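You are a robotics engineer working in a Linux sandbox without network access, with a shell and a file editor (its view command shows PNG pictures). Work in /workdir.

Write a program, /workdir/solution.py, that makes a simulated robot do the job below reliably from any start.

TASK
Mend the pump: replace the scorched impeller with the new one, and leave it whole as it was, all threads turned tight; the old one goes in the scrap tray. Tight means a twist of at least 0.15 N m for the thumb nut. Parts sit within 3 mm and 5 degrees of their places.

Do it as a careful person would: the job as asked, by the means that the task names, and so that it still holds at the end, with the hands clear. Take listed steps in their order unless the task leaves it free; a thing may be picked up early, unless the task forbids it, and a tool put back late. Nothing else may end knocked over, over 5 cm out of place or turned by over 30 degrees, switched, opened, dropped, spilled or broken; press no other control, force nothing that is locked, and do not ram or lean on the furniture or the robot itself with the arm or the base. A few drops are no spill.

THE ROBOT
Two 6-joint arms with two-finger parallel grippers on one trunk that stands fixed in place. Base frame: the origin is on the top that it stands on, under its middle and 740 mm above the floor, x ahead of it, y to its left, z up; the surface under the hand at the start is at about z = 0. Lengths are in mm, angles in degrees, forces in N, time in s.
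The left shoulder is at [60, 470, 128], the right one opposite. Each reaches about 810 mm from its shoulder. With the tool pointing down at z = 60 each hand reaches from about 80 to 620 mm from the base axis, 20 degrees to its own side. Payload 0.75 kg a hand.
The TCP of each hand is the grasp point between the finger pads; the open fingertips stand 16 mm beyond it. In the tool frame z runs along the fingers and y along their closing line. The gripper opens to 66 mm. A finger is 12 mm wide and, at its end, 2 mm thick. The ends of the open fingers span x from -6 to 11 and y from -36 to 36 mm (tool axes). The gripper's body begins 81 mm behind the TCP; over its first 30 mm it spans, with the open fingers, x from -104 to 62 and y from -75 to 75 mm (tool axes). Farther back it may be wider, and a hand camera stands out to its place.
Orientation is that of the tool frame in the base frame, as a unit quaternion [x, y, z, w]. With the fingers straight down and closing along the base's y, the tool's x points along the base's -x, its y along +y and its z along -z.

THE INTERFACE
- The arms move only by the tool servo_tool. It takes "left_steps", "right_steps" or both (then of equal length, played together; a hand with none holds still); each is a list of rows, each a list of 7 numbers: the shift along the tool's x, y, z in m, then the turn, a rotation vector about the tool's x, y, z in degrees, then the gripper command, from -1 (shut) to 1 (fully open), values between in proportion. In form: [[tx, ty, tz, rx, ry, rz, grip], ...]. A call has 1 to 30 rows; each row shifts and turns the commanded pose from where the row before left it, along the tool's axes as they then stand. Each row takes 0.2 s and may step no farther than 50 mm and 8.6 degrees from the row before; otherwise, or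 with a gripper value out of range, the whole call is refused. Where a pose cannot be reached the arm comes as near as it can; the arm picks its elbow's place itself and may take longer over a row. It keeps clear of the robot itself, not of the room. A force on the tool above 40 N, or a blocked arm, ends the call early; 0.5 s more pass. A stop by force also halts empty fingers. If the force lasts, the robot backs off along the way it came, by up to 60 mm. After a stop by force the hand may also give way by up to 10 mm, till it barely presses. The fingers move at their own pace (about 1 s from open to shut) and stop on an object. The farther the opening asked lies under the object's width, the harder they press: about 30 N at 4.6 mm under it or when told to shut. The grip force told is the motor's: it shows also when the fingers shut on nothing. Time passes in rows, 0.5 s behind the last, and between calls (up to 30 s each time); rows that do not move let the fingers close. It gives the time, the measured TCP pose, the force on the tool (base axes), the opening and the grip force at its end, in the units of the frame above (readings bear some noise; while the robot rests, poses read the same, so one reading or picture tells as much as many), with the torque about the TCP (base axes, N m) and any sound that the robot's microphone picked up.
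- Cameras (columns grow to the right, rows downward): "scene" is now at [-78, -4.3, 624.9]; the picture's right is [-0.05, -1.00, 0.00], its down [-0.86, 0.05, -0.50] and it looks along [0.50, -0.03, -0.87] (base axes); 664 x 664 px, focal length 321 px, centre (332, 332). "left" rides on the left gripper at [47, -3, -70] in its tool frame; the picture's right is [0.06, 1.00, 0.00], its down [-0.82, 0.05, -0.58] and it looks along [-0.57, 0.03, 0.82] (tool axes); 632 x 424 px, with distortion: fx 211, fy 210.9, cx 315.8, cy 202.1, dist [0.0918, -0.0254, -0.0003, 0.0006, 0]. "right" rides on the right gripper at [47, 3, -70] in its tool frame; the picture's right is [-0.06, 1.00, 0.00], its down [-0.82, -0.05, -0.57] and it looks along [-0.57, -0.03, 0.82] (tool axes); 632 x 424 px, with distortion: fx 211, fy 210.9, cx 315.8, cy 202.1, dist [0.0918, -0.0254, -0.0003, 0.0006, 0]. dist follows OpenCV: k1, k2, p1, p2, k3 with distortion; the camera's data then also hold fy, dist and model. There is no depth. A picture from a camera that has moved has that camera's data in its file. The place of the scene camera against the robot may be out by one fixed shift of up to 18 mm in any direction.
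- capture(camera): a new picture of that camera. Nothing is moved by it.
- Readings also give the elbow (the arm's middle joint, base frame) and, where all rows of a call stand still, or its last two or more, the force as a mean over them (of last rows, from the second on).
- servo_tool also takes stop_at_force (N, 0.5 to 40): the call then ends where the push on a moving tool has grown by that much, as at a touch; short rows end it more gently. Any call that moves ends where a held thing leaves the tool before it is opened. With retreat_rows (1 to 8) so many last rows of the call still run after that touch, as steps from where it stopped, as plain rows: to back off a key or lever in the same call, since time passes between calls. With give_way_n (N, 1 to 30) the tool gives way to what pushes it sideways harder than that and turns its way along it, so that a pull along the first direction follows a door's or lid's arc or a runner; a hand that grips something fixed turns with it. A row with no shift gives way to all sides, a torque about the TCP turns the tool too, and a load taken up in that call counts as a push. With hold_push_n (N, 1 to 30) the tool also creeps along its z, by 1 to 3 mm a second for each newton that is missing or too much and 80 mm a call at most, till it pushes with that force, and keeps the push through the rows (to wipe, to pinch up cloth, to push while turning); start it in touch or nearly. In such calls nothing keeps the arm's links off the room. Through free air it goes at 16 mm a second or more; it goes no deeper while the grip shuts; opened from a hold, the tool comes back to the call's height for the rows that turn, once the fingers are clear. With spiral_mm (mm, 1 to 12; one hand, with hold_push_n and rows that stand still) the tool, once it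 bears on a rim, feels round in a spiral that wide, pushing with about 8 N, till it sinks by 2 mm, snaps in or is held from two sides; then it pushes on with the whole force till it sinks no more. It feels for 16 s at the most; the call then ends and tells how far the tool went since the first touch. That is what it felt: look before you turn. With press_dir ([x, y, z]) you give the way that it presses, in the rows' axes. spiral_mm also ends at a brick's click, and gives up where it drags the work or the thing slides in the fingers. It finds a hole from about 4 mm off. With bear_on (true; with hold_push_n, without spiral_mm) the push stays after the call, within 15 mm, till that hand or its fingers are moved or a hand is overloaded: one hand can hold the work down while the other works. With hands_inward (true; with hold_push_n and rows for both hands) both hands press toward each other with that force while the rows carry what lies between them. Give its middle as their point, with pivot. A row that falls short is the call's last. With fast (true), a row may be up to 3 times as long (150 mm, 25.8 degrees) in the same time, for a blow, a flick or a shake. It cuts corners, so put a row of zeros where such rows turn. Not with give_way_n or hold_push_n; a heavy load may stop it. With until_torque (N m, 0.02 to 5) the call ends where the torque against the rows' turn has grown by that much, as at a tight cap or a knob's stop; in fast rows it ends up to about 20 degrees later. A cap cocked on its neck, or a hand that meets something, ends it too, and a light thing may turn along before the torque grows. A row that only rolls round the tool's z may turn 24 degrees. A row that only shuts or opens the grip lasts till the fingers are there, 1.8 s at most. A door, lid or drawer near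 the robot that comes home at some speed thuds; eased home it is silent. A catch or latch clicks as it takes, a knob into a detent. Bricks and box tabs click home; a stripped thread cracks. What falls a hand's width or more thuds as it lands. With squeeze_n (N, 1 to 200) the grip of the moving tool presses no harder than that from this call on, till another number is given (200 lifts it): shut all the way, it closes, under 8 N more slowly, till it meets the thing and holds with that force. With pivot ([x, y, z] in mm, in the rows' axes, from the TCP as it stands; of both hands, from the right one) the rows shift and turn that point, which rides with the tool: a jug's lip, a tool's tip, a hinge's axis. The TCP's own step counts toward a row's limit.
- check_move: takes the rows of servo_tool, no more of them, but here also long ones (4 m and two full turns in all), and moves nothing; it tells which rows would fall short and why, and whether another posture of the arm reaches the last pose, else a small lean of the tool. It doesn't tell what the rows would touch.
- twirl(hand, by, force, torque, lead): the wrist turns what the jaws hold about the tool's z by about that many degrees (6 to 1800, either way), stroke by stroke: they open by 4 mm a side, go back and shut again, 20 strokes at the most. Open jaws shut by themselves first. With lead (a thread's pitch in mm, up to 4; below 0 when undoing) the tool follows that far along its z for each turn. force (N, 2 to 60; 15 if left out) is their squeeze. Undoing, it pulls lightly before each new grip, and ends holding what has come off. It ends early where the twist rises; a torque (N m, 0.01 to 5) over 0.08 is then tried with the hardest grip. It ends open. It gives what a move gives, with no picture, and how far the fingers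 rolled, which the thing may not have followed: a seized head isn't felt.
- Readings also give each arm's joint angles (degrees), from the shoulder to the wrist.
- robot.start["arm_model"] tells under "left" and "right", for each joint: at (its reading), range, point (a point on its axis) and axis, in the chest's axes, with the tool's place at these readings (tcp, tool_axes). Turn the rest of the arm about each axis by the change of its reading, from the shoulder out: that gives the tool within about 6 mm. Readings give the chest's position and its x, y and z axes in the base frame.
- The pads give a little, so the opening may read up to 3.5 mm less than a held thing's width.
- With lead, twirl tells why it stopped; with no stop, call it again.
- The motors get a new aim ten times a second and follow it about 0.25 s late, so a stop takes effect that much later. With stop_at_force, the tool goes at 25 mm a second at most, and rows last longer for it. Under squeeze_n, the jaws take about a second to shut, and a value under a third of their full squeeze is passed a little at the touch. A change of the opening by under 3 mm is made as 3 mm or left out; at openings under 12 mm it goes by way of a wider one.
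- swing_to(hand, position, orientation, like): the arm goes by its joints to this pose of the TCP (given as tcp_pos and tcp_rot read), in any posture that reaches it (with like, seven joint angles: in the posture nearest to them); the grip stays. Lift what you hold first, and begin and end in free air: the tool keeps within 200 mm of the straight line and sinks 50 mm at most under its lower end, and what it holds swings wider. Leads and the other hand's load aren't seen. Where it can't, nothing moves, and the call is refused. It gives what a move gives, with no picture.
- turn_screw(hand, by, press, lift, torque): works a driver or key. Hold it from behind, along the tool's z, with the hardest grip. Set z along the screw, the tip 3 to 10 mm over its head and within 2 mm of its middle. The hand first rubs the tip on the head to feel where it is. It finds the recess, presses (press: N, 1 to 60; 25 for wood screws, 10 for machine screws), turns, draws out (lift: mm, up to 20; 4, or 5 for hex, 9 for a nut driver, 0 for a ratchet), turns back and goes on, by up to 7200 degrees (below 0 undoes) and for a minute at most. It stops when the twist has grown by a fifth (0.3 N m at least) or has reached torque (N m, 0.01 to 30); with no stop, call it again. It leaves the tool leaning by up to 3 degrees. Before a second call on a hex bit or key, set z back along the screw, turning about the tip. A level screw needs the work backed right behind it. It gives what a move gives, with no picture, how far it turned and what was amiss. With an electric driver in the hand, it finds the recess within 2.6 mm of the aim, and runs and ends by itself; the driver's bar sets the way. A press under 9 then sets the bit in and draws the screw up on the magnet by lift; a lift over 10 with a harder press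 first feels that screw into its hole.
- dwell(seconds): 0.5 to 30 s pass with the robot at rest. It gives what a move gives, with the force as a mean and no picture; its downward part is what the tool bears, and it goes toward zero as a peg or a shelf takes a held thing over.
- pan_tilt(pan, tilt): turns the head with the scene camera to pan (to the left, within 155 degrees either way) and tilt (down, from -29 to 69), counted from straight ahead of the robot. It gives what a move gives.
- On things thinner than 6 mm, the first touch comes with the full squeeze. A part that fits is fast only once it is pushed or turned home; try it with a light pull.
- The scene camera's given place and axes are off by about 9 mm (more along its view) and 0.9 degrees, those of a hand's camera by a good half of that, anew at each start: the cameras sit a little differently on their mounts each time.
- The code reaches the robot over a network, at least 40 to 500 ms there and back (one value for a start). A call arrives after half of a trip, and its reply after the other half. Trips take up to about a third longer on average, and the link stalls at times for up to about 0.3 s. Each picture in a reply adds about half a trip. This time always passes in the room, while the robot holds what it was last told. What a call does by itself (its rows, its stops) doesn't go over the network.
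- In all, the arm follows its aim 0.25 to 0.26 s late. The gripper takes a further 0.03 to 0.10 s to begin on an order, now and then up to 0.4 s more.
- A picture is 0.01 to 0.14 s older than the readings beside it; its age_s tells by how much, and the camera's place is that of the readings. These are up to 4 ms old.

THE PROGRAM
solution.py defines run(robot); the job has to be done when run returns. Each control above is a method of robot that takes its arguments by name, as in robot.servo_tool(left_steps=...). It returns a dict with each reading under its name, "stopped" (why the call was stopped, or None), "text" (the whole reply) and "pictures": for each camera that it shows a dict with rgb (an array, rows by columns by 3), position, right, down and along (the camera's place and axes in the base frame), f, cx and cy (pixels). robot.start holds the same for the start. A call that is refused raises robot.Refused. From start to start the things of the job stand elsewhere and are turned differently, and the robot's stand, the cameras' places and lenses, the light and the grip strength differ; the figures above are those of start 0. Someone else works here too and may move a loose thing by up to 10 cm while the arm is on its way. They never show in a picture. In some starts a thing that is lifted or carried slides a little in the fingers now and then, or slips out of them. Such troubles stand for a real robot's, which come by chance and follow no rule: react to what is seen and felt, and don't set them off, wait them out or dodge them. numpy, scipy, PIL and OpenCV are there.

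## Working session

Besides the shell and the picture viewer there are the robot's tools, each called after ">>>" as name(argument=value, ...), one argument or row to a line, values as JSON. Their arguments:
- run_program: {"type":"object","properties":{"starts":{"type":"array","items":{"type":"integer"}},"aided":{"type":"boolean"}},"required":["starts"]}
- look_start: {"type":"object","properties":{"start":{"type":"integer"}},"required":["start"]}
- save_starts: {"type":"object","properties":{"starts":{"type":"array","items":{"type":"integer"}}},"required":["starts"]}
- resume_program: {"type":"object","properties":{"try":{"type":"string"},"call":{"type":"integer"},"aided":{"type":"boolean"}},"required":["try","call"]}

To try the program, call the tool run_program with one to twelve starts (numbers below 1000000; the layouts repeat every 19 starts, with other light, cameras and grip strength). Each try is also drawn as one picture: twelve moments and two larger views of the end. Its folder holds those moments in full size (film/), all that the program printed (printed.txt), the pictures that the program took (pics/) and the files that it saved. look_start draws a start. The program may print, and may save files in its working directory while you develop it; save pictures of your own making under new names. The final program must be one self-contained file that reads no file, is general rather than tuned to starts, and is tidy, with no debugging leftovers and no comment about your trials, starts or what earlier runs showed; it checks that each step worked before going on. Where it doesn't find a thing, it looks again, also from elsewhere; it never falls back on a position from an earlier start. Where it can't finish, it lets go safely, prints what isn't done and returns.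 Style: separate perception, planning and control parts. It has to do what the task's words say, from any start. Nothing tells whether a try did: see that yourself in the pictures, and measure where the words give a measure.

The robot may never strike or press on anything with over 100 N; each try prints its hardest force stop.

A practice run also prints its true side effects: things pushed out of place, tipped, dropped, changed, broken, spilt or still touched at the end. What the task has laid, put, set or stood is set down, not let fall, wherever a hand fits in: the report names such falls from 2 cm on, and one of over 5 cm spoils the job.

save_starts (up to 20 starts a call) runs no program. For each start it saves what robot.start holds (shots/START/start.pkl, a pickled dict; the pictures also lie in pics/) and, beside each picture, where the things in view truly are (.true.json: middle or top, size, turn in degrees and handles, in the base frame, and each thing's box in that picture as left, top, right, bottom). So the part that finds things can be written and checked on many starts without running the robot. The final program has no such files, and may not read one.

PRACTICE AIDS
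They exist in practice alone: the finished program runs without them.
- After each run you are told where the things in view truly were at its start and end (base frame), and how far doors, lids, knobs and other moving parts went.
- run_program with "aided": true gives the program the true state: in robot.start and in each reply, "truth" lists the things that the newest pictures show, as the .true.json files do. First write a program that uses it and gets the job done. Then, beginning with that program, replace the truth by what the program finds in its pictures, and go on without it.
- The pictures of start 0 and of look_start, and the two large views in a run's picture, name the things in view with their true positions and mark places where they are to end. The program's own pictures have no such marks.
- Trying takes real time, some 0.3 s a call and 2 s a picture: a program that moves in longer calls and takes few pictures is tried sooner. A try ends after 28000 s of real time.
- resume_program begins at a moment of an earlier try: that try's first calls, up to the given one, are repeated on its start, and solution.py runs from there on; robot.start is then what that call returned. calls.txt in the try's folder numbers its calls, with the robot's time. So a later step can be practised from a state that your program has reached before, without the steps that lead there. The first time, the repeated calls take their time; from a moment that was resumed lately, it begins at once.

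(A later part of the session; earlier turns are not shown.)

```bash
cd /workdir && sed -n 322,368p src/6_job.py; cat src/3_perception.py
```

```text
        return False

    def set_down(self, hand, place):
        """Lowers the load onto its place, lets go, rises and sees how it lies.

        A load that is put down leaning may swing in the fingers, and is then hardly felt to bear.
        """
        thing, part = hand.load, hand.load.part
        hand.move(raised(place, 12) @ inv(hand.hold), step=5)
        if not self.lower(hand, place[2, 3] - 25) and tilt_of(place) < 10:
            raise Mishap(f'the {part.name} finds nothing to stand on')
        if hand.load_pose[2, 3] > place[2, 3] + 10:
            self.world.avoid(place[:3, 3])
            raise Mishap(f'something lies where the {part.name} is to go')
        thing.pose = hand.load_pose
        hand.release(part.opening)
        hand.move(raised(hand.pose, hover_lift(part)), step=6)
        if not self.spot(hand, thing):
            self.search(thing)

    def park(self, hand, taker=None):
        """Puts the load on a free spot of the mat, for this hand or for another taker."""
        world, thing = self.world, hand.load
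        groups = [[hand]] if taker in (None, hand) else [[hand, taker], [taker], [hand]]
        spots = (spot for hands in groups for spot in parking_spots(world, thing, hands))
        places = (plan_set_down(hand, world, spot, world.blocks(thing)) for spot in spots)
        place = next((T for T in places if T is not None), None)
        if place is None:
            raise Trouble(f'there is no spot to put the {thing.part.name} down')
        self.travel(hand, raised(place, 32) @ inv(hand.hold))
        with contextlib.suppress(Askew):
            self.see_load(hand)
        self.set_down(hand, place)

    def insert(self, hand, seat, depth, force=-np.inf):
        """Lowers the load, guided by pictures, till it is at most depth over its seat and bears with the force."""
        part, goal = hand.load.part, self.world.pump @ seat

        def over(height):
            return raised(goal, height) @ inv(hand.hold)

        self.travel(hand, over(part.entry + 22))
        self.see_pump(hand, leeway=40)
        hand.settle(over(part.entry + 20), FINE, tries=5)
        self.see_pump(hand)
        hand.move(over(part.entry + 9), step=2)
        friction, stalls = [hand.force[2]], 0
# ====================================================================================== perception

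MAT_TINT = np.array([.75, 1, .89])      # the mat's colour in white light
COLOURS = {
    'green': lambda r, g, b: (r < .88 * g) & (b < 1.03 * g) & (g > 20),
    'blue': lambda r, g, b: (b > 1.25 * g) & (b > 1.6 * r) & (b > 30),
    'red': lambda r, g, b: (r > 1.35 * g) & (b > .82 * g) & (r > 30),
    'brown': lambda r, g, b: (r > 1.33 * g) & (r < 2.2 * g) & (b > .55 * g) & (b < .84 * g) & (r > 25),
    'brass': lambda r, g, b: (r > .98 * g) & (r < 1.45 * g) & (b < np.where(g > 200, .72, .57) * g) & (r > 25),
    'white': lambda r, g, b: (abs(b - g) < .12 * g) & (abs(r - g) < .11 * g) & (g > 100),
    'wood': lambda r, g, b: (r > .9 * g) & (r > 1.1 * b) & (r > 50),
}


def balanced(image):
    """The picture without its colour cast and, if it is dim, brightened. The mat gives both away."""
    pixels = image[::4, ::4].reshape(-1, 3)
    r, g, b = pixels.T
    light = max(float(np.percentile(g, 90)), 10)
    mat = pixels[(r < .85 * g) & (b < 1.03 * g) & (g > min(30, light / 4))]
    if len(mat) < 200:
        return image * max(1, 110 / light)
    gain = max(1, 70 / np.median(mat[:, 1]))
    return image * (gain * MAT_TINT / np.median(mat / mat[:, 1:2], 0)).astype(np.float32)


class View:
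    """A picture with its lens, the camera's pose, and a mask of the pixels to leave out."""

    def __init__(self, picture):
        self.image = balanced(cv2.GaussianBlur(picture['rgb'].astype(np.float32), (0, 0), .6))
        self.focal = np.array([picture['f'], picture.get('fy', picture['f'])])
        self.centre = np.array([picture['cx'], picture['cy']])
        self.dist = np.array(picture.get('dist', np.zeros(5)), float)
        axes = np.column_stack([picture['right'], picture['down'], picture['along']])
        self.pose = make(Rotation.from_matrix(axes).as_matrix(), picture['position'])
        self.hidden = np.zeros(self.image.shape[:2], np.uint8)
        self._edge_maps = None

    @property
    def eye(self):
        return self.pose[:3, 3]

    def depth(self, points):
        return (np.asarray(points) - self.eye) @ self.pose[:3, 2]

    def looks_down_on(self, T):
        return unit(self.eye - T[:3, 3])[2] > .45

    def project(self, points):
        p = apply(inv(self.pose), points)
        x, y = np.clip(p[..., :2].T / np.maximum(p[..., 2], 1), -1.9, 1.9)
        k1, k2, p1, p2, k3 = self.dist
        r2 = x * x + y * y
        s = np.minimum(r2, 3.2)
        k = 1 + s * (k1 + s * (k2 + s * k3))
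        u = x * k + 2 * p1 * x * y + p2 * (r2 + 2 * x * x)
        v = y * k + p1 * (r2 + 2 * y * y) + 2 * p2 * x * y
        return np.stack([u, v], -1) * self.focal + self.centre

    def rays(self, pixels):
        K = np.array([[self.focal[0], 0, self.centre[0]], [0, self.focal[1], self.centre[1]], [0, 0, 1]])
        xy = cv2.undistortPoints(np.asarray(pixels, float).reshape(-1, 1, 2), K, self.dist)[:, 0]
        return unit(np.column_stack([xy, np.ones(len(xy))])) @ self.pose[:3, :3].T

    def on_level(self, pixels, z):
        """Where the pixels' rays meet the level z."""
        rays = self.rays(pixels)
        return self.eye + rays * ((z - self.eye[2]) / np.minimum(rays[:, 2], -.05))[:, None]

    def shows(self, pixels, margin=3):
        size = np.array(self.hidden.shape[::-1])
        inside = ((pixels > margin) & (pixels < size - 1 - margin)).all(1)
        u, v = np.where(inside[:, None], np.rint(pixels), 0).astype(int).T
        return inside & (self.hidden[v, u] == 0)

    def sample(self, pixels):
        u, v = np.moveaxis(np.asarray(pixels, np.float32), -1, 0).copy()
        return cv2.remap(self.image, u, v, cv2.INTER_LINEAR, borderMode=cv2.BORDER_REPLICATE)

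    def mask(self, colour):
        return (COLOURS[colour](*np.moveaxis(self.image, -1, 0)) & (self.hidden == 0)).astype(np.uint8)

    def _hide(self, polygon):
        polygon = [np.rint(polygon).astype(np.int32)]
        cv2.fillPoly(self.hidden, polygon, 1)
        cv2.polylines(self.hidden, polygon, True, 1, 4)

    def hide(self, shape, T):
        for hull in shape.hulls:
            self._hide(cv2.convexHull(self.project(apply(T, hull)).astype(np.float32))[:, 0])

    def hide_fingers(self, tool, gap):
        for corners in finger_shape(gap).hulls:
            p = self.project(apply(tool, corners))
            self._hide([*p[:3], p[2] + 600 * unit(p[3] - p[2]), p[0] + 600 * unit(p[4] - p[0])])

    def edge_maps(self, bins=8):
        """For each direction, how clearly an edge with that normal passes near each pixel."""
        if self._edge_maps is None:
            gx, gy = (cv2.Sobel(self.image, cv2.CV_32F, *d, scale=1 / 8) for d in ((1, 0), (0, 1)))
            xx, yy, xy = (gx * gx).sum(2), (gy * gy).sum(2), (gx * gy).sum(2)
            strength, angle = (xx + yy) / (xx + yy + 100), np.arctan2(2 * xy, xx - yy)
            self._edge_maps = []
            for k in range(bins):
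                m = strength * np.maximum(np.cos(angle - 2 * np.pi * k / bins), 0) ** 2
                m = cv2.dilate(m.astype(np.float32), np.ones((2, 2), np.uint8))
                m = cv2.GaussianBlur(m, (0, 0), 1)
                self._edge_maps.append(m - .7 * cv2.blur(m, (15, 15)))
        return self._edge_maps


class Fit(NamedTuple):
    pose: np.ndarray = None
    share: float = 0    # of the model's edge points that lie on edges of the picture
    count: int = 0

    def holds(self, share, count=12):
        return self.share >= share and self.count >= count


def best_of(fits):
    return max(fits, key=lambda fit: fit.share * fit.count / (fit.count + 10), default=Fit())


def outline(view, shape, T):
    """The shape's edge points that the view shows, with their pixels and their normals there."""
    points, tangents = shape.edges(apply(inv(T), view.eye))
    pixels = view.project(apply(T, points))
    along = view.project(apply(T, points + .1 * tangents)) - pixels
    keep = view.shows(pixels) & (np.hypot(*along.T) > .02) & (view.depth(apply(T, points)) > 10)
    return points[keep], pixels[keep], unit(along[keep])[:, ::-1] * [-1, 1]


def edges_near(view, pixels, normals, reach, count=3, floor=5.):
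    """Offsets and strengths of the sharpest changes of colour along each normal."""
    s = np.arange(-reach - 1, reach + 1.01, .5)
    line = pixels[:, None] + s[None, :, None] * normals[:, None]
    along = (normals[:, ::-1] * [1, -1])[:, None]
    strip = sum(view.sample(line + k * along) for k in (-1, 0, 1)) / 3
    slope = np.linalg.norm(strip[:, 2:] - strip[:, :-2], axis=2)
    before, here, after = slope[:, :-2], slope[:, 1:-1], slope[:, 2:]
    peaks = np.where((here >= before) & (here > after) & (here > floor), here, 0)
    offsets = s[2:-2] + .25 * (before - after) / np.minimum(before - 2 * here + after, -1e-6)
    best = np.argsort(-peaks, 1)[:, :count]
    strengths = np.take_along_axis(peaks, best, 1)
    return np.where(strengths > 0, np.take_along_axis(offsets, best, 1), 1e3), strengths


def fit_edges(sights, T, centre, spread, reaches=(5, 3, 2, 1.5), prior=None):
    """Moves pose T till the edges of each (view, shape) lie on those of the picture.

    spread tells how far off the prior (T if left out) may be: sideways, in height, tilt and yaw.
    reaches tells how many pixels around each edge are searched, round by round.
    """
    prior = T if prior is None else prior
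    side, height, tilt, yaw = spread
    stiffness = 1 / np.r_[side, side, height, np.radians([tilt, tilt, yaw])] ** 2
    for reach in reaches:
        seen = [(view, *outline(view, shape, T)) for view, shape in sights]
        seen = [sight for sight in seen if len(sight[1])]
        if sum(len(sight[1]) for sight in seen) < 8:
            return Fit(T)
        pixels, normals = (np.vstack([sight[k] for sight in seen]) for k in (2, 3))
        offsets, strengths = map(np.vstack, zip(*[edges_near(v, p, n, reach) for v, _, p, n in seen]))

        def across(pose):
            moved = np.vstack([view.project(apply(pose, points)) for view, points, *_ in seen])
            return ((moved - pixels) * normals).sum(1)

        J = np.column_stack([across(nudged(T, d, centre)) / d.sum() for d in np.diag([.05] * 3 + [1e-3] * 3)])
        for width in np.geomspace(reach * .6, max(.45, reach * .15), 6):
            gaps = offsets - across(T)[:, None]
            scores = strengths / (strengths + 15) / (1 + (gaps / width) ** 2) ** 2
            chosen = np.arange(len(gaps)), scores.argmax(1)
            miss, weight = gaps[chosen], scores[chosen] / width ** 2
            back = inv(T) @ prior
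            pull = np.r_[apply(back, centre) - centre, rotvec(back[:3, :3])]
            step = np.linalg.solve(J.T @ (J * weight[:, None]) + np.diag(stiffness),
                                   J.T @ (weight * miss) + stiffness * pull)
            T = nudged(T, step, centre)
    hits = abs(miss) < .8
    return Fit(T, float(hits.mean()), int(hits.sum()))


def slide(view, shape, poses, centre, radius, keep=4):
    """Slides each pose's outline over the picture by up to radius pixels; gives the best poses."""
    maps = [np.pad(m, radius) for m in view.edge_maps()]
    size, found = 2 * radius + 1, []
    for T in poses:
        _, pixels, normals = outline(view, shape, T)
        if len(pixels) < 8:
            continue
        bins = np.rint(np.arctan2(normals[:, 1], normals[:, 0]) / np.pi * len(maps)).astype(int) % len(maps)
        score = sum(maps[k][v:v + size, u:u + size] for (u, v), k in zip(np.rint(pixels).astype(int), bins))
        dv, du = np.unravel_index(score.argmax(), score.shape)
        middle = apply(T, centre)
        ray = view.rays(view.project(middle) + [du - radius, dv - radius])[0]
        moved = view.eye + ray * view.depth(middle) / view.depth(view.eye + ray)
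        found.append((score.max() / (len(pixels) + 10), shifted(T, moved - middle)))
    return [T for _, T in sorted(found, key=lambda item: -item[0])[:keep]]


def along_sight(view, T, centre, distances):
    ray = unit(apply(T, centre) - view.eye)
    return [shifted(T, ray * d) for d in distances]


def colour_places(view, part, level=MAT_Z):
    """Poses for the part, upright on the level, wherever a patch of its colour has a likely size."""
    mask = cv2.morphologyEx(view.mask(part.colour), cv2.MORPH_CLOSE, np.ones((3, 3), np.uint8))
    places = []
    for contour in cv2.findContours(mask, cv2.RETR_EXTERNAL, cv2.CHAIN_APPROX_NONE)[0]:
        if len(contour) < 8:
            continue
        rim = view.on_level(contour[:, 0], level + part.middle)[:, :2].astype(np.float32)
        middle, (length, width), yaw = cv2.minAreaRect(rim)
        if length < width:
            length, width, yaw = width, length, yaw + 90
        if .2 < cv2.contourArea(rim) / part.area < 3 and length < 4 * min(width, part.radius):
            places.append(at(*middle, level, yaw))
    return places


def find_mat(view):
    """The pose and the half sizes of the green mat; its x axis points away from the robot."""
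    contours = cv2.findContours(view.mask('green'), cv2.RETR_EXTERNAL, cv2.CHAIN_APPROX_NONE)[0]
    if not contours:
        return None
    rim = view.on_level(max(contours, key=cv2.contourArea)[:, 0], MAT_Z)
    middle, size, yaw = cv2.minAreaRect(rim[:, :2].astype(np.float32))
    quarters = round(yaw / 90)
    half = np.roll(size, quarters) / 2
    return (at(*middle, MAT_Z, yaw - 90 * quarters), half) if half.min() > 100 else None


def find_pump(view, shape, is_on_mat):
    """The whole pump in a picture from afar, found by its white housing."""
    fits = []
    for place in colour_places(view, HOUSING):
        top = view.on_level(view.project(apply(place, HOUSING.centre)), HOUSING_SEAT[2, 3] + HOUSING.middle)[0]
        if is_on_mat(top):
            turns = [T for yaw in range(0, 360, 10)
                     for T in along_sight(view, at(*top[:2], 0, yaw), MOTOR_CENTRE, (-25, 0, 25))]
            fits += [fit_edges([(view, shape)], T, MOTOR_CENTRE, (20, 20, 1, 10), (3, 3, 2, 2, 1.5))
                     for T in slide(view, shape, turns, MOTOR_CENTRE, 12, keep=12)]
    return best_of(fits)


def find_pump_near(view, shape, pose):
    """The pump, whole or not, in a picture from afar, up to two hands' widths from a pose."""
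    turns = [pose @ at(x, y, 0, yaw) for x in (-60, 60) for y in (-60, 60) for yaw in range(-48, 49, 8)]
    return best_of(fit_edges([(view, shape)], T, MOTOR_CENTRE, (10, 10, 1, 10), (3, 2, 1.5))
                   for T in slide(view, shape, [pose, *turns], MOTOR_CENTRE, 40, keep=10))


def track_pump(view, shape, pose, leeway=0):
    """The pump near a known pose. With leeway, it is searched for that many pixels around."""
    if not leeway:
        return fit_edges([(view, shape)], pose, MOTOR_CENTRE, (3, 3, .8, 1.5), (6, 4, 2, 1.5))
    turns = [T @ at(yaw=yaw) for T in along_sight(view, pose, MOTOR_CENTRE, range(-24, 25, 8))
             for yaw in (-9, -4.5, 0, 4.5, 9)]
    return best_of(fit_edges([(view, shape)], T, MOTOR_CENTRE, (30, 30, 10, 20), (6, 4, 2, 1.5))
                   for T in slide(view, shape, turns, MOTOR_CENTRE, leeway))


def rightly_turned(view, shape, pose):
    """From afar the pump looks much the same after a third of a turn. Gives the turn that fits a close view best."""
    fit = best_of(track_pump(view, shape, pose @ at(yaw=yaw), 30) for yaw in (0, 120, -120))
    return at(*pose[:3, 3], yaw_of(fit.pose)) if fit.holds(.5, 30) else pose


def track_part(view, part, pose, spread, leeway=0):
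    """A part near a known pose. With leeway, it is also searched for that many pixels around."""
    seeds = [pose]
    if leeway:
        seeds += slide(view, part.shape, along_sight(view, pose, part.centre, (-6, 0, 6)), part.centre, leeway, 2)
    return best_of(fit_edges([(view, part.shape)], T, part.centre, spread) for T in seeds)


def levelled(view, part, fit):
    """The fit made upright, unless the part clearly leans."""
    if fit.count and tilt_of(fit.pose) < part.plumb:
        return track_part(view, part, part.stood(fit.pose), (5, 5, .3, 5))
    return fit


def fallen_poses(view, part, place):
    """The ways in which the part may lie after a fall, on the level of the place and in the line of sight to it."""
    pixel, poses = view.project(apply(place, part.centre)), []
    for (tilt, spin), yaw in itertools.product(part.falls, range(0, 360, 15)):
        T = part.laid(at(yaw=yaw) @ pitched(tilt) @ at(yaw=spin), place[2, 3])
        middle = apply(T, part.centre)
        poses.append(shifted(T, view.on_level(pixel, middle[2])[0] - middle))
    return poses


def which_way_up(view, pose):
    """The fit of a nut that stands on one of its faces. Upside down, its boss shows as a ring on top."""
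    fit = track_part(view, NUT, NUT.stood(pose if tilt_of(pose) < 90 else pose @ NUT_FLIP), (10, 10, 1, 15))
    boss = Shape()
    boss.ring([0, 0, NUT.height], 7, 32)
    _, pixels, normals = outline(view, boss, fit.pose)
    if len(pixels) < 8:
        return fit
    strengths = edges_near(view, pixels, normals, 2 * view.focal[0] / view.depth(pose[:3, 3]), floor=0)[1][:, 0]
    if np.percentile(strengths, 75) > 2.5 + .04 * np.median(view.sample(pixels[None]).sum(2)):
        return track_part(view, NUT, fit.pose @ NUT_FLIP, (10, 10, 1, 15))
    return fit


def find_part(view, part, place):
    """A part near a place, however it lies. It is taken to stand upright unless another pose fits clearly better."""
    def best_fit(poses, tilt, keep):
        return best_of(fit_edges([(view, part.shape)], T, part.centre, (10, 10, tilt, 15), (6, 5, 4, 3, 2, 1.5))
                       for T in slide(view, part.shape, poses, part.centre, 30, keep))

    places = along_sight(view, place, part.centre, (-6, 2, 10))
    best = best_fit([T @ at(yaw=yaw) for T in places for yaw in range(0, part.symmetry, 6)], 1, 6)
    if part is not NUT and best.count and not best.holds(.82):
        turns = [at(yaw=yaw_of(inv(place) @ best.pose) + yaw) for yaw in (-12, -6, 0, 6, 12)]
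        leans = np.vstack([circle(np.radians(angle), n) for angle, n in ((3, 4), (8, 6), (16, 8), (28, 10))])
        leaning = best_fit([nudged(T @ turn, np.r_[0, 0, 0, lean], part.centre)
                            for T in places[:2] for turn in turns for lean in leans], 12, 6)
        if leaning.count and leaning.count > best.count * (1 + tilt_of(leaning.pose) / 100):
            best = leaning
    if not best.holds(.92):
        fallen = best_fit(fallen_poses(view, part, place), 8, 16)
        if fallen.count:
            spun = [fallen.pose @ at(yaw=spin) for spin in range(0, part.symmetry, 5)]
            fallen = best_of([fallen, best_fit(spun, 8, 4)])
        if fallen.count * fallen.share > 1.15 * best.count * best.share:
            best = fallen
    if part is NUT and best.count and abs(tilt_of(best.pose) - 90) > 45:
        return which_way_up(view, best.pose)
    return levelled(view, part, best)


def colour_share(view, part, pose):
    """How much of the part's outline, as far as it is in sight, is filled with its colour."""
    inside = np.zeros_like(view.hidden)
    for hull in part.shape.hulls:
        cv2.fillConvexPoly(inside, cv2.convexHull(np.rint(view.project(apply(pose, hull))).astype(np.int32)), 1)
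    inside &= view.hidden == 0
    return (inside & view.mask(part.colour)).sum() / max(inside.sum(), 1)


def convinces(view, part, fit):
    """A very good fit needs no help from the part's colour, which shadow and glare may spoil."""
    return (fit.holds(.8, 45) or fit.holds(.7, 160)
            or fit.holds(.55, 20) and colour_share(view, part, fit.pose) > .25)


def clutter(view):
    """Points of the mat's level where the picture shows wood: pegs, rails and the bench."""
    return view.on_level(np.argwhere(view.mask('wood'))[:, ::-1], MAT_Z)[:, :2]


def find_fingers(sights):
    """Where the fingers truly are, in the frame of the tool as read; sights are (view, gap)."""
    sights = [(view, finger_shape(gap)) for view, gap in sights]
    (view, shape), tips, told = sights[-1], np.array([0, 0, 10.]), np.eye(4)
    seeds = slide(view, shape, along_sight(view, told, tips, range(-16, 21, 2)), tips, 35)
    return best_of(fit_edges(sights, T, view.eye, (6, 6, .4, .4), (4, 3, 2), told) for T in seeds)
```

```bash
cd /workdir && cat src/4_control.py; cat src/2_models.py
```

```text
# ========================================================================================= control

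class Arm:
    """The kinematics of one arm, for its six joints that move. Joint angles are in radians."""

    MOVING = [0, 1, 3, 4, 5, 6]

    def __init__(self, start, side):
        model, chest = start['arm_model'][side], np.array(start['chest position'])
        self.side = side
        self.home = np.radians(model['at'])[self.MOVING]
        self.limits = np.radians(model['range'])[self.MOVING]
        self.limits[4, 0] = np.radians(15)      # the wrist stays bent, away from its singular posture
        self.points = np.array(model['point'])[self.MOVING] + chest
        self.axes = unit(np.array(model['axis'])[self.MOVING])
        self.span = np.linalg.norm(np.diff(self.points[[1, 2, 4]], axis=0), axis=1).sum()
        self.tool = make(Rotation.from_matrix(np.transpose(model['tool_axes'])).as_matrix(), model['tcp'] + chest)

    def forward(self, q):
        """The tool's pose and its Jacobian."""
        T, axes, points = np.eye(4), [], []
        for axis, point, angle in zip(self.axes, self.points, q - self.home):
            axes.append(T[:3, :3] @ axis)
            points.append(apply(T, point))
            R = rot(axis * angle)
            T = T @ make(R, point - R @ point)
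        T = T @ self.tool
        return T, np.vstack([np.cross(axes, T[:3, 3] - points).T, np.transpose(axes)])

    def pose(self, q):
        return self.forward(q)[0]

    def _miss(self, q, T):
        pose, J = self.forward(q)
        return np.r_[T[:3, 3] - pose[:3, 3], rotvec(T[:3, :3] @ pose[:3, :3].T)], J

    def inverse(self, T, q):
        """The joint angles near q that come closest to pose T."""
        weight = np.array([1, 1, 1, 200, 200, 200.])
        for _ in range(30):
            miss, J = self._miss(q, T)
            J = J * weight[:, None]
            step = np.linalg.solve(J.T @ J + np.eye(6), J.T @ (miss * weight))
            q = q + step * .3 / max(.3, abs(step).max())
            if abs(step).max() < 1e-6:
                break
        return q

    def solve(self, T):
        """Joint angles for T in the usual posture, and how many degrees the joints have to spare."""
        q = self.inverse(T, self.home)
        q[5] = (q[5] + np.pi) % (2 * np.pi) - np.pi
        spare = np.degrees(np.minimum(q - self.limits[:, 0], self.limits[:, 1] - q))
        return q, spare if abs(offset(self.pose(q), T)).max() < .5 else np.full(6, -1.)

    def measured(self, reply):
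        """The joint angles, sharpened by the finer reading of the tool's pose."""
        q = np.radians(reply[self.side + '_joint angles'])[self.MOVING]
        T = make(Rotation.from_quat(reply[self.side + '_tcp_rot']).as_matrix(), reply[self.side + '_tcp_pos'])
        miss, J = self._miss(q, T)
        weight = 1 / np.array([.05, .05, .05, 6e-4, 6e-4, 6e-4]) ** 2
        return q + np.linalg.solve(J.T @ (J * weight[:, None]) + np.eye(6) / 6e-4 ** 2, J.T @ (weight * miss))


class Hand:
    """Moves one hand, and makes up for its soft, sticking joints and for the errors of its readings.

    read is the tool's pose as the motors tell it and aim the pose commanded; pose is where the
    fingers truly are, as last corrected by sight.
    """

    SLACK = np.radians([.18, 1., .42, .13, .18, .15])      # each joint trails its aim by this much
    SAG = np.radians([0, -.65, .2, 0, -.1, 0])             # and needs this lead to bear the arm
    JITTER = np.radians([.08, .15, .18, .1, .13, .12])     # and ends a move this far off
    JOINT_SETS = [np.array(s, bool) for s in itertools.product((0, 1), repeat=6)][1:]
    OPEN = 66.
    FULL_SQUEEZE = 200

    def __init__(self, robot, side):
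        self.robot, self.side, self.arm = robot, side, Arm(robot.start, side)
        self.outward = 1 if side == 'left' else -1
        self.load = self.hold = None        # the thing in the fingers and its pose in the tool's frame
        self.heard = ''
        self._note(robot.start)
        self.aim, self.bias, self.gap_order = self.read, self.SAG, self.OPEN
        self.mount = inv(self.read) @ View(robot.start['pictures'][side]).pose
        self.shift, self.turn = np.zeros(3), np.eye(3)
        self.calibrated = self.parked = False

    @property
    def pose(self):
        return make(self.turn @ self.read[:3, :3], self.read[:3, 3] + self.shift)

    @property
    def load_pose(self):
        return self.pose @ self.hold

    @property
    def blocked(self):
        return abs(self.force[2]) > 9 or np.hypot(*self.force[:2]) > 13

    def _as_read(self, T):
        return make(self.turn.T @ T[:3, :3], T[:3, 3] - self.shift)

    def correct(self, pose):
        """Takes this to be where the tool truly is."""
        self.shift, self.turn = pose[:3, 3] - self.read[:3, 3], pose[:3, :3] @ self.read[:3, :3].T

    def spare(self, T):
        """How many degrees each joint has to spare at pose T; below zero if T is out of reach."""
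        return self.arm.solve(self._as_read(T))[1]

    def reaches(self, *poses):
        return all(self.spare(T).min() > 6 for T in poses)

    def roll_to(self, T):
        """By how many degrees the wrist has to roll to get to pose T."""
        return abs(np.degrees(self.arm.solve(self._as_read(T))[0][5] - self.q[5]))

    def look(self, hide_fingers=True):
        view = View(self.robot.capture(camera=self.side)['pictures'][self.side])
        view.pose = self.pose @ self.mount
        if hide_fingers:
            view.hide_fingers(self.pose, self.gap)
        return view

    def calibrate(self):
        """Finds how the camera sits against the fingers, from pictures of them at three gaps."""
        sights = []
        for gap in (14, 40, self.OPEN):
            self.grip(gap)
            view = self.look(hide_fingers=False)
            view.pose = self.mount
            sights.append((view, self.gap))
        fingers = find_fingers(sights)
        self.calibrated = fingers.holds(.6)
        if self.calibrated:
            self.mount = inv(fingers.pose) @ self.mount

    def _note(self, reply):
        self.q = self.arm.measured(reply)
        self.read = self.arm.pose(self.q)
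        self.gap = reply[self.side + '_finger_gap']
        self.force = np.array(reply[self.side + '_wrist_force'])
        self.twist = reply[self.side + '_torque'][2]
        self.heard += ''.join(line for line in reply['text'].split('\n') if line.startswith('heard'))

    def _send(self, rows, **options):
        """Plays rows of (shift, turn, gap) in the tool's axes. Gives False if a stop on torque ended them."""
        self.parked = False
        for first in range(0, len(rows), 30):
            steps, aim = [], self.aim
            for shift, turn, gap in rows[first:first + 30]:
                steps.append([float(x) for x in (*np.round(np.divide(shift, 1000), 4), *turn, gap / 33 - 1)])
                aim = aim @ make(rot(np.radians(turn)), shift)
            try:
                reply = self.robot.servo_tool(**{self.side + '_steps': steps}, **options)
            except self.robot.Refused as refusal:
                raise Mishap(f'a move was refused: {refusal}')
            self._note(reply)
            cut_short = reply['stopped'] or 'out of reach' in reply['text']
            self.aim, self.bias = (self.read, self.SAG) if cut_short else (aim, self.bias)
            if self.load and self.gap < min(self.load.part.gaps) - 6:
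                lost, self.load = self.load, None
                lost.pose = self.pose @ self.hold
                raise Slip(lost)
            if cut_short and 'until_torque' in options:
                return False
            if cut_short:
                raise Mishap(f'the {self.side} arm was stopped: {reply["stopped"] or "out of reach"}')
        return True

    def _play(self, aims):
        rows, aim = [], self.aim
        for goal in aims:
            for T in between(aim, goal, 45, 8):
                step = inv(aim) @ T
                shift, turn = np.round(step[:3, 3], 1), np.round(np.degrees(rotvec(step[:3, :3])), 2)
                rows.append((shift, turn, self.gap_order))
                aim = aim @ make(rot(np.radians(turn)), shift)
        self._send(rows)

    def route(self, T, step=20):
        """The poses on the straight way to T, with the wrist rolling within its range."""
        goal, spare = self.arm.solve(self._as_read(T))
        if spare.min() < 2:
            raise Mishap(f'the {self.side} arm cannot reach its goal')
        start, way = self.pose[:3, 3], T[:3, 3] - self.pose[:3, 3]
        turn = max(np.degrees(abs(goal - self.q)[[0, 3, 4, 5]].max()), np.linalg.norm(offset(self.pose, T)[3:]))
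        n = int(np.ceil(max(np.linalg.norm(way) / step, turn / 7, 1)))
        return [make(self.turn @ self.arm.pose(self.q + t * (goal - self.q))[:3, :3], start + t * way)
                for t in np.arange(1, n + 1) / n]

    def follow(self, poses, free=True):
        """Runs through the poses, each joint's aim leading by its slack. free: nothing will be touched."""
        path = [self.q]
        for T in poses:
            path.append(self.arm.inverse(self._as_read(T), path[-1]))
        aims, lead = [], np.zeros(6)
        for i in range(1, len(path)):
            ahead = path[min(i + 1, len(poses))] - path[i - 1]
            lead = np.where(abs(ahead) > 2e-4, np.sign(ahead) * self.SLACK, lead)
            if i == 1 and len(poses) > 1:
                aims.append(self.arm.pose(path[0] + self.bias + .8 * lead))
            aims.append(self.arm.pose(path[i] + self.bias + lead))
        self._play(aims)
        if free:
            self.bias = self.bias + .3 * np.clip(path[-1] - self.q, -.03, .03)

    def move(self, T, step=20, free=True):
        self.follow(self.route(T, step), free)

    def settle(self, T, tolerance, tries=10):
        """Nudges the joints that help most, till the tool is at T within the tolerance or is blocked."""
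        scale = np.repeat(tolerance, [2, 1, 2, 1])
        for _ in range(tries):
            if self.blocked or within(offset(self.pose, T), tolerance):
                break
            miss = offset(self.read, self._as_read(T)) / scale
            J = self.arm.forward(self.q)[1] * (np.repeat([1, 180 / np.pi], 3) / scale)[:, None]
            options = []
            for joints in self.JOINT_SETS:
                step = np.zeros(6)
                step[joints] = np.linalg.lstsq(J[:, joints], miss, rcond=None)[0]
                left_over = ((miss - J @ step) ** 2).sum() + .3 * ((J * self.JITTER)[:, joints] ** 2).sum()
                options.append((left_over, step))
            step = min(options, key=lambda option: option[0])[1]
            goal = self.q + step
            self._play([self.arm.pose(goal + self.bias + .8 * np.sign(step) * self.SLACK)])
            self.bias = self.bias + .5 * np.clip(goal - self.q, -.02, .02)

    def push(self, shift, turn=(0, 0, 0)):
        """Shifts the aim and turns it about the load's foot. Gives how far the tool followed in height."""
        before, R = self.pose[2, 3], rot(np.radians(turn))
        lever = self.pose[:3, 3] - self.load_pose[:3, 3] if self.load else np.zeros(3)
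        self._play([make(R @ self.aim[:3, :3], self.aim[:3, 3] + shift + R @ lever - lever)])
        return abs(self.pose[2, 3] - before)

    def relax(self):
        """Takes the aim back to where the tool is, so that it presses on nothing."""
        self._play([self.arm.pose(self.q + self.bias)])

    def roll(self, steps, **options):
        """Rolls about the tool's axis by steps of (angle, gap)."""
        done = self._send([((0, 0, 0), (0, 0, angle), gap) for angle, gap in steps], **options)
        self.gap_order = steps[-1][1]
        return done

    def grip(self, gap, squeeze=FULL_SQUEEZE):
        self.roll([(0, gap)], squeeze_n=squeeze)

    def release(self, opening):
        self.relax()
        self.load = None
        self.grip(opening)


# ============================================================================= models of the things

class Shape:
    """A rigid thing: convex solids, which hide what lies behind them, and the edges to look for.

    Of a solid, the edges named are looked for: t for top, b for bottom, s for a cylinder's sides
    and o for its outline, which runs along the top on the far side and along the bottom on the near side.
    """

    def __init__(self):
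        self.cylinders, self.prisms, self.hulls, self.flanks = [], [], [], []
        self.points, self.tangents, self.backs = np.zeros((3, 0, 3))

    def _add_edges(self, points, tangents, backs):
        """An edge counts only for an eye on the side that its back points to."""
        self.points = np.vstack([self.points, points])
        self.tangents = np.vstack([self.tangents, tangents])
        self.backs = np.vstack([self.backs, backs])

    def _add_rim(self, points, tangents, drop):
        """A counter-clockwise edge, or the outline of a wall that drops from it."""
        inward = np.cross([0, 0, drop], tangents)
        self._add_edges(points, tangents, inward)
        if drop:
            self._add_edges(points - [0, 0, drop], tangents, -inward)

    def ring(self, centre, radius, n, span=(0, 360), drop=0):
        spokes = circle(1, n, span)
        self._add_rim(centre + radius * spokes, np.cross([0, 0, 1], spokes), drop)

    def sole(self, xy, radius, n):
        """A ring on the underside, which counts only from below."""
        spokes = circle(1, n)
        self._add_edges([*xy, 0] + radius * spokes, np.cross([0, 0, 1], spokes), np.tile([0, 0, -1], (n, 1)))

    def line(self, a, b, n, drop=0):
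        way = np.subtract(b, a)
        self._add_rim(a + np.outer((np.arange(n) + .5) / n, way), np.tile(unit(way), (n, 1)), drop)

    def cylinder(self, xy, radius, z0, z1, edges='', n=20, n_side=6):
        self.cylinders.append((inv(at(*xy)), radius, z0, z1))
        self.hulls.append(np.vstack([circle(radius, 16) + [*xy, z] for z in (z0, z1)]))
        for edge, z, drop in (('t', z1, 0), ('b', z0, 0), ('o', z1, z1 - z0)):
            if edge in edges:
                self.ring([*xy, z], radius, n, drop=drop)
        if 's' in edges:
            self.flanks.append((at(*xy), radius, np.linspace(z0, z1, n_side + 2)[1:-1]))

    def prism(self, corners, z0, z1, edges='', n=20):
        """The corners run counter-clockwise."""
        a = np.array(corners, float)
        b = np.roll(a, -1, 0)
        normals = unit(np.cross(np.column_stack([b - a, np.zeros(len(a))]), [0, 0, 1]))
        self.prisms.append((np.vstack([normals, [0, 0, 1], [0, 0, -1]]),
                            np.r_[(normals[:, :2] * a).sum(1), z1, -z0]))
        self.hulls.append(np.array([[*p, z] for p in a for z in (z0, z1)]))
        if 't' in edges:
            for p, q in zip(a, b):
                self.line([*p, z1], [*q, z1], n)

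    def join(self, other, T, edges=True):
        R = T[:3, :3]
        self.cylinders += [(F @ inv(T), *size) for F, *size in other.cylinders]
        self.prisms += [(N @ R.T, d + N @ R.T @ T[:3, 3]) for N, d in other.prisms]
        self.hulls += [apply(T, hull) for hull in other.hulls]
        if edges:
            self.flanks += [(T @ F, *size) for F, *size in other.flanks]
            self._add_edges(apply(T, other.points), other.tangents @ R.T, other.backs @ R.T)
        return self

    def hides(self, points, eye, skin=.25):
        """Which of the points lie behind a solid, seen from the eye."""
        hidden = np.zeros(len(points), bool)
        for F, radius, z0, z1 in self.cylinders:
            p = apply(F, points)
            d = apply(F, eye) - p + 1e-9
            a, b = (d[:, :2] ** 2).sum(1), (p[:, :2] * d[:, :2]).sum(1)
            square = b * b - a * ((p[:, :2] ** 2).sum(1) - (radius - skin) ** 2)
            root = np.sqrt(np.maximum(square, 0))
            s0, s1 = (z0 + skin - p[:, 2]) / d[:, 2], (z1 - skin - p[:, 2]) / d[:, 2]
            enter = np.maximum(np.maximum((-b - root) / a, np.minimum(s0, s1)), 0)
            leave = np.minimum(np.minimum((-b + root) / a, np.maximum(s0, s1)), 1)
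            hidden |= (square > 0) & (enter < leave)
        for N, d in self.prisms:
            rate = (eye - points) @ N.T + 1e-9
            s = (d - skin - points @ N.T) / rate
            enter = np.maximum(np.where(rate < 0, s, 0).max(1), 0)
            hidden |= enter < np.minimum(np.where(rate > 0, s, 1).min(1), 1)
        return hidden

    def edges(self, eye):
        """Points and tangents of the edges in sight from the eye."""
        counted = ((eye - self.points) * self.backs).sum(1) >= 0
        points, tangents = [self.points[counted]], [self.tangents[counted]]
        for F, radius, heights in self.flanks:
            x, y, _ = apply(inv(F), eye)
            spread = np.arccos(radius / max(np.hypot(x, y), radius))
            for a in np.arctan2(y, x) + np.array([spread, -spread]):
                points.append(apply(F, [[radius * np.cos(a), radius * np.sin(a), z] for z in heights]))
                tangents.append(np.tile(F[:3, 2], (len(heights), 1)))
        points, tangents = np.vstack(points), np.vstack(tangents)
        seen = ~self.hides(points, eye)
        return points[seen], tangents[seen]


MAT_Z = 11.             # the top of the green mat, on which everything stands
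TIP = 16.               # the fingertips lie this far beyond the TCP
PAD = np.array([3.5, 0, TIP - 4.5])     # between the ends of the pads, in the tool's frame
STUD_ANGLES = (0, 115, -115)
STUDS = [48 * np.array([np.cos(a), np.sin(a)]) for a in np.radians(STUD_ANGLES)]
STUD_TOP = 123.
THREAD_LENGTH = 4.8     # a nut this far over its seat is off the thread


def motor_shape():
    """The motor on its plate. The origin lies on the table, under the shaft."""
    s, thickness, lobe, body = Shape(), 6, 8.8, 35.9
    s.prism(rectangle(0, 0, 54.5, 69.35), MAT_Z, 24.4, 't', n=24)
    s.prism(rectangle(0, 0, 24, 30), 20, 55)
    s.prism(rectangle(0, -44, 20, 16), 20, 58)
    corners = []
    for i in range(3):
        a, b, c = (STUDS[k % 3] for k in (i - 1, i, i + 1))
        normals = [unit([d[1], -d[0]]) for d in (b - a, c - b)]
        first, last = (np.degrees(np.arctan2(n[1], n[0])) for n in normals)
        s.ring([*b, 85], lobe, 8, (first, first + (last - first) % 360), thickness)
        for stretch in ((0, .22), (.78, 1)):
            s.line(*([*(b + (c - b) * t + lobe * normals[1]), 85] for t in stretch), 7, thickness)
        s.ring([0, 0, 85], body, 9, (last - 18, last + 18), thickness)
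        corners += [b + lobe * n for n in (normals[0], unit(sum(normals)), normals[1])]
        s.cylinder(b, 2.44, 85, 119, 's', n_side=10)
        s.cylinder(b, 1.47, 119, STUD_TOP, 't', n=8)
    s.prism(corners, 85 - thickness, 85)
    s.cylinder([0, 0], body, 85 - thickness, 85)
    s.cylinder([0, 0], 27.75, 85, 88.26, 't', n=44)
    return s


def housing_shape():
    s = Shape()
    for stud, angle in zip(STUDS, STUD_ANGLES):
        s.cylinder(stud, 7.56, 0, 26.2, 'ts')
        s.ring([*stud, 26.2], 3.08, 12)
        s.sole(stud, 7.56, 20)
        s.prism(apply(at(yaw=angle), np.pad(rectangle(36, 0, 6, 2), ((0, 0), (0, 1))))[:, :2], 0, 24)
    s.cylinder([0, 0], 32.6, 0, 3, 'b', n=60)
    s.sole([0, 0], 28.3, 50)
    s.cylinder([0, 0], 31, 3, 26.4, 'ts', n=60)
    s.cylinder([0, 0], 12.77, 26, 51, 's')
    s.cylinder([0, 0], 12.98, 51, 56.24, 't', n=36)
    s.ring([0, 0, 56.24], 9.83, 30)
    outlet = Shape()
    outlet.cylinder([0, 0], 9.49, 26, 62, 's', n_side=14)
    outlet.cylinder([0, 0], 10, 62, 68)
    return s.join(outlet, make(rot([0, -np.pi / 2, 0]), [0, 0, 12.75]))


def nut_shape():
    s = Shape()
    s.cylinder([0, 0], 11.37, 4.3, 14, 'tbs', n=36, n_side=3)
    s.cylinder([0, 0], 7, 0, 4.3, 'bs', n=22, n_side=2)
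    for z in (0, 14):
        s.ring([0, 0, z], 2.7, 12)
    return s


def impeller_shape():
    s, vane = Shape(), Shape()
    s.cylinder([0, 0], 22.03, 0, 2.5, 'o', n=48)
    s.sole([0, 0], 22.03, 48)
    s.sole([0, 0], 3.2, 12)
    s.cylinder([0, 0], 7.4, 0, 15.8, 't', n=24)
    s.cylinder([0, 0], 6.31, 0, 17, 't')
    vane.prism(rectangle(13.72, 0, 7.72, 1.2), 0, 11.9)
    for y in (-1.2, 1.2):
        vane.line([8, y, 11.9], [20.5, y, 11.9], 6)
    for yaw in range(0, 360, 90):
        s.join(vane, at(yaw=yaw))
    return s


def tray_shape():
    s = Shape()
    for k in (1, -1):
        s.line([-50, 47.5 * k, 28], [50, 47.5 * k, 28], 20)
        s.line([60 * k, -38, 28], [60 * k, 38, 28], 16)
    s.hulls.append(np.array([[*p, 28] for p in rectangle(0, 0, 60, 47.5)]))
    return s


def finger_shape(gap):
    """The fingers as the hand camera sees them, in the tool's frame."""
    s = Shape()
    corners = np.array([[8.42, 2.06, TIP], [8.42, -.1, TIP], [-1.34, -.1, TIP],
                        [-17.82, 4.56, -30], [13.76, 13.14, -10]]) + [0, gap / 2, 0]
    for side in (1, -1):
        c = corners * [1, side, 1]
        s.line(c[1], c[2], 6)
        s.line(c[0], c[4], 20)
        s.line(c[2], c[3], 30)
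        s.hulls.append(c)
    return s


def grips_about(middle, yaws=range(0, 360, 15), pitches=(*range(-150, 151, 10), 180)):
    """Poses of the tool with the middle between the ends of its pads. At a pitch of 180 it comes from above."""
    return [middle @ at(yaw=yaw) @ pitched(pitch) @ at(*-PAD) for yaw in yaws for pitch in pitches]


def lug_grips(stud, angle):
    """Grips on a lug of the housing, from outside."""
    lug, pitches = at(*stud, 13, angle), np.arange(0, 131, 10)
    return grips_about(lug, [0], -pitches) + grips_about(lug, [180], pitches)


@dataclass(frozen=True, eq=False)
class Part:
    """A kind of loose thing. Its frame lies in the middle of its foot, z up."""
    name: str
    shape: Shape
    colour: str
    radius: float
    height: float
    middle: float           # the height of what the cameras mostly see of it
    area: float             # of what they see, in square mm
    symmetry: int           # it looks the same after a turn by this angle
    plumb: float            # a measured lean below this angle is put down to noise
    yaws: tuple = ()        # of the tool, when it grips the part from above
    fuss: float = 0         # how much it matters that the tool has the first of these
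    hold: float = 0         # the height of the fingertips in that grip
    handles: tuple = ()     # for each place where it can be gripped at a slant, those grips
    hub: tuple = ()         # grips on its hub, for which the fingers need no room around it
    gaps: tuple = ()        # the gaps at which the fingers stop on it, the usual one first
    opening: float = 0      # their gap around it
    entry: float = 0        # it first meets the pump this far over its seat
    falls: tuple = ()       # the tilts at which it may lie after a fall, each with a turn about its axis

    @property
    def centre(self):
        return np.array([0, 0, self.middle])

    @property
    def hull(self):
        return np.vstack(self.shape.hulls)

    def laid(self, T, level=MAT_Z):
        """T raised or lowered till the part lies on the level."""
        return raised(T, level - apply(T, self.hull)[:, 2].min())

    def stood(self, T):
        """T made upright about the part's centre."""
        return at(*(apply(T, self.centre) - self.centre), yaw_of(T))


NUT = Part('thumb nut', nut_shape(), 'brass', 11.4, 14, 11, 480, 15, 11,
           yaws=tuple(range(0, 360, 15)), hold=4.8, gaps=(21.3, 12.6), opening=32, entry=12,
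           handles=(grips_about(at(z=8.8)),
                    grips_about(at(z=7) @ pitched(90) @ at(yaw=90), (0, 180), range(0, 360, 10))),
           falls=((90, 0), (180, 0)))
NUT_FLIP = at(z=18.3) @ pitched(180)    # turns a nut over, leaving its knurled part in place
HOUSING = Part('housing', housing_shape(), 'white', 62, 56, 26, 4500, 360, 0,
               yaws=(0, 25, -25), fuss=400, hold=30, gaps=(23.8, 13.4), opening=42, entry=38,
               handles=(grips_about(at(z=38), pitches=(*range(110, 151, 10), 180, *range(210, 251, 10))),
                        *map(lug_grips, STUDS, STUD_ANGLES)),
               falls=((180, 0), *((tilt, way * spin) for way in (1, -1)
                                  for tilt, spin in ((141, 142), (145, 112), (124, 57), (90, 57), (90, 133)))))
NEW_IMPELLER, OLD_IMPELLER = (
    Part(name, impeller_shape(), colour, 22, 17, 6, 1500, 90, 5,
         yaws=(0, 90, 180, 270), fuss=300, hold=1.5, gaps=(42.3, 14.5), opening=52, entry=14,
         handles=(grips_about(at(z=5.5)),), hub=grips_about(at(z=16), range(45, 360, 90), [180]),
         falls=((92, 0), (122, 45), (153, 45), (162, 0), (180, 0)))
    for name, colour in (('new impeller', 'blue'), ('scorched impeller', 'brown')))
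TRAY = Part('scrap tray', tray_shape(), 'red', 70, 28, 20, 11400, 180, 20)
TRAY_FLOOR = 4.

MOTOR = motor_shape()
MOTOR_CENTRE = np.array([0, 0, 100.])
IMPELLER_SEAT, HOUSING_SEAT = at(z=89.3), at(z=85)
NUT_SEATS = [at(*stud, 111, angle) for stud, angle in zip(STUDS, STUD_ANGLES)]
```

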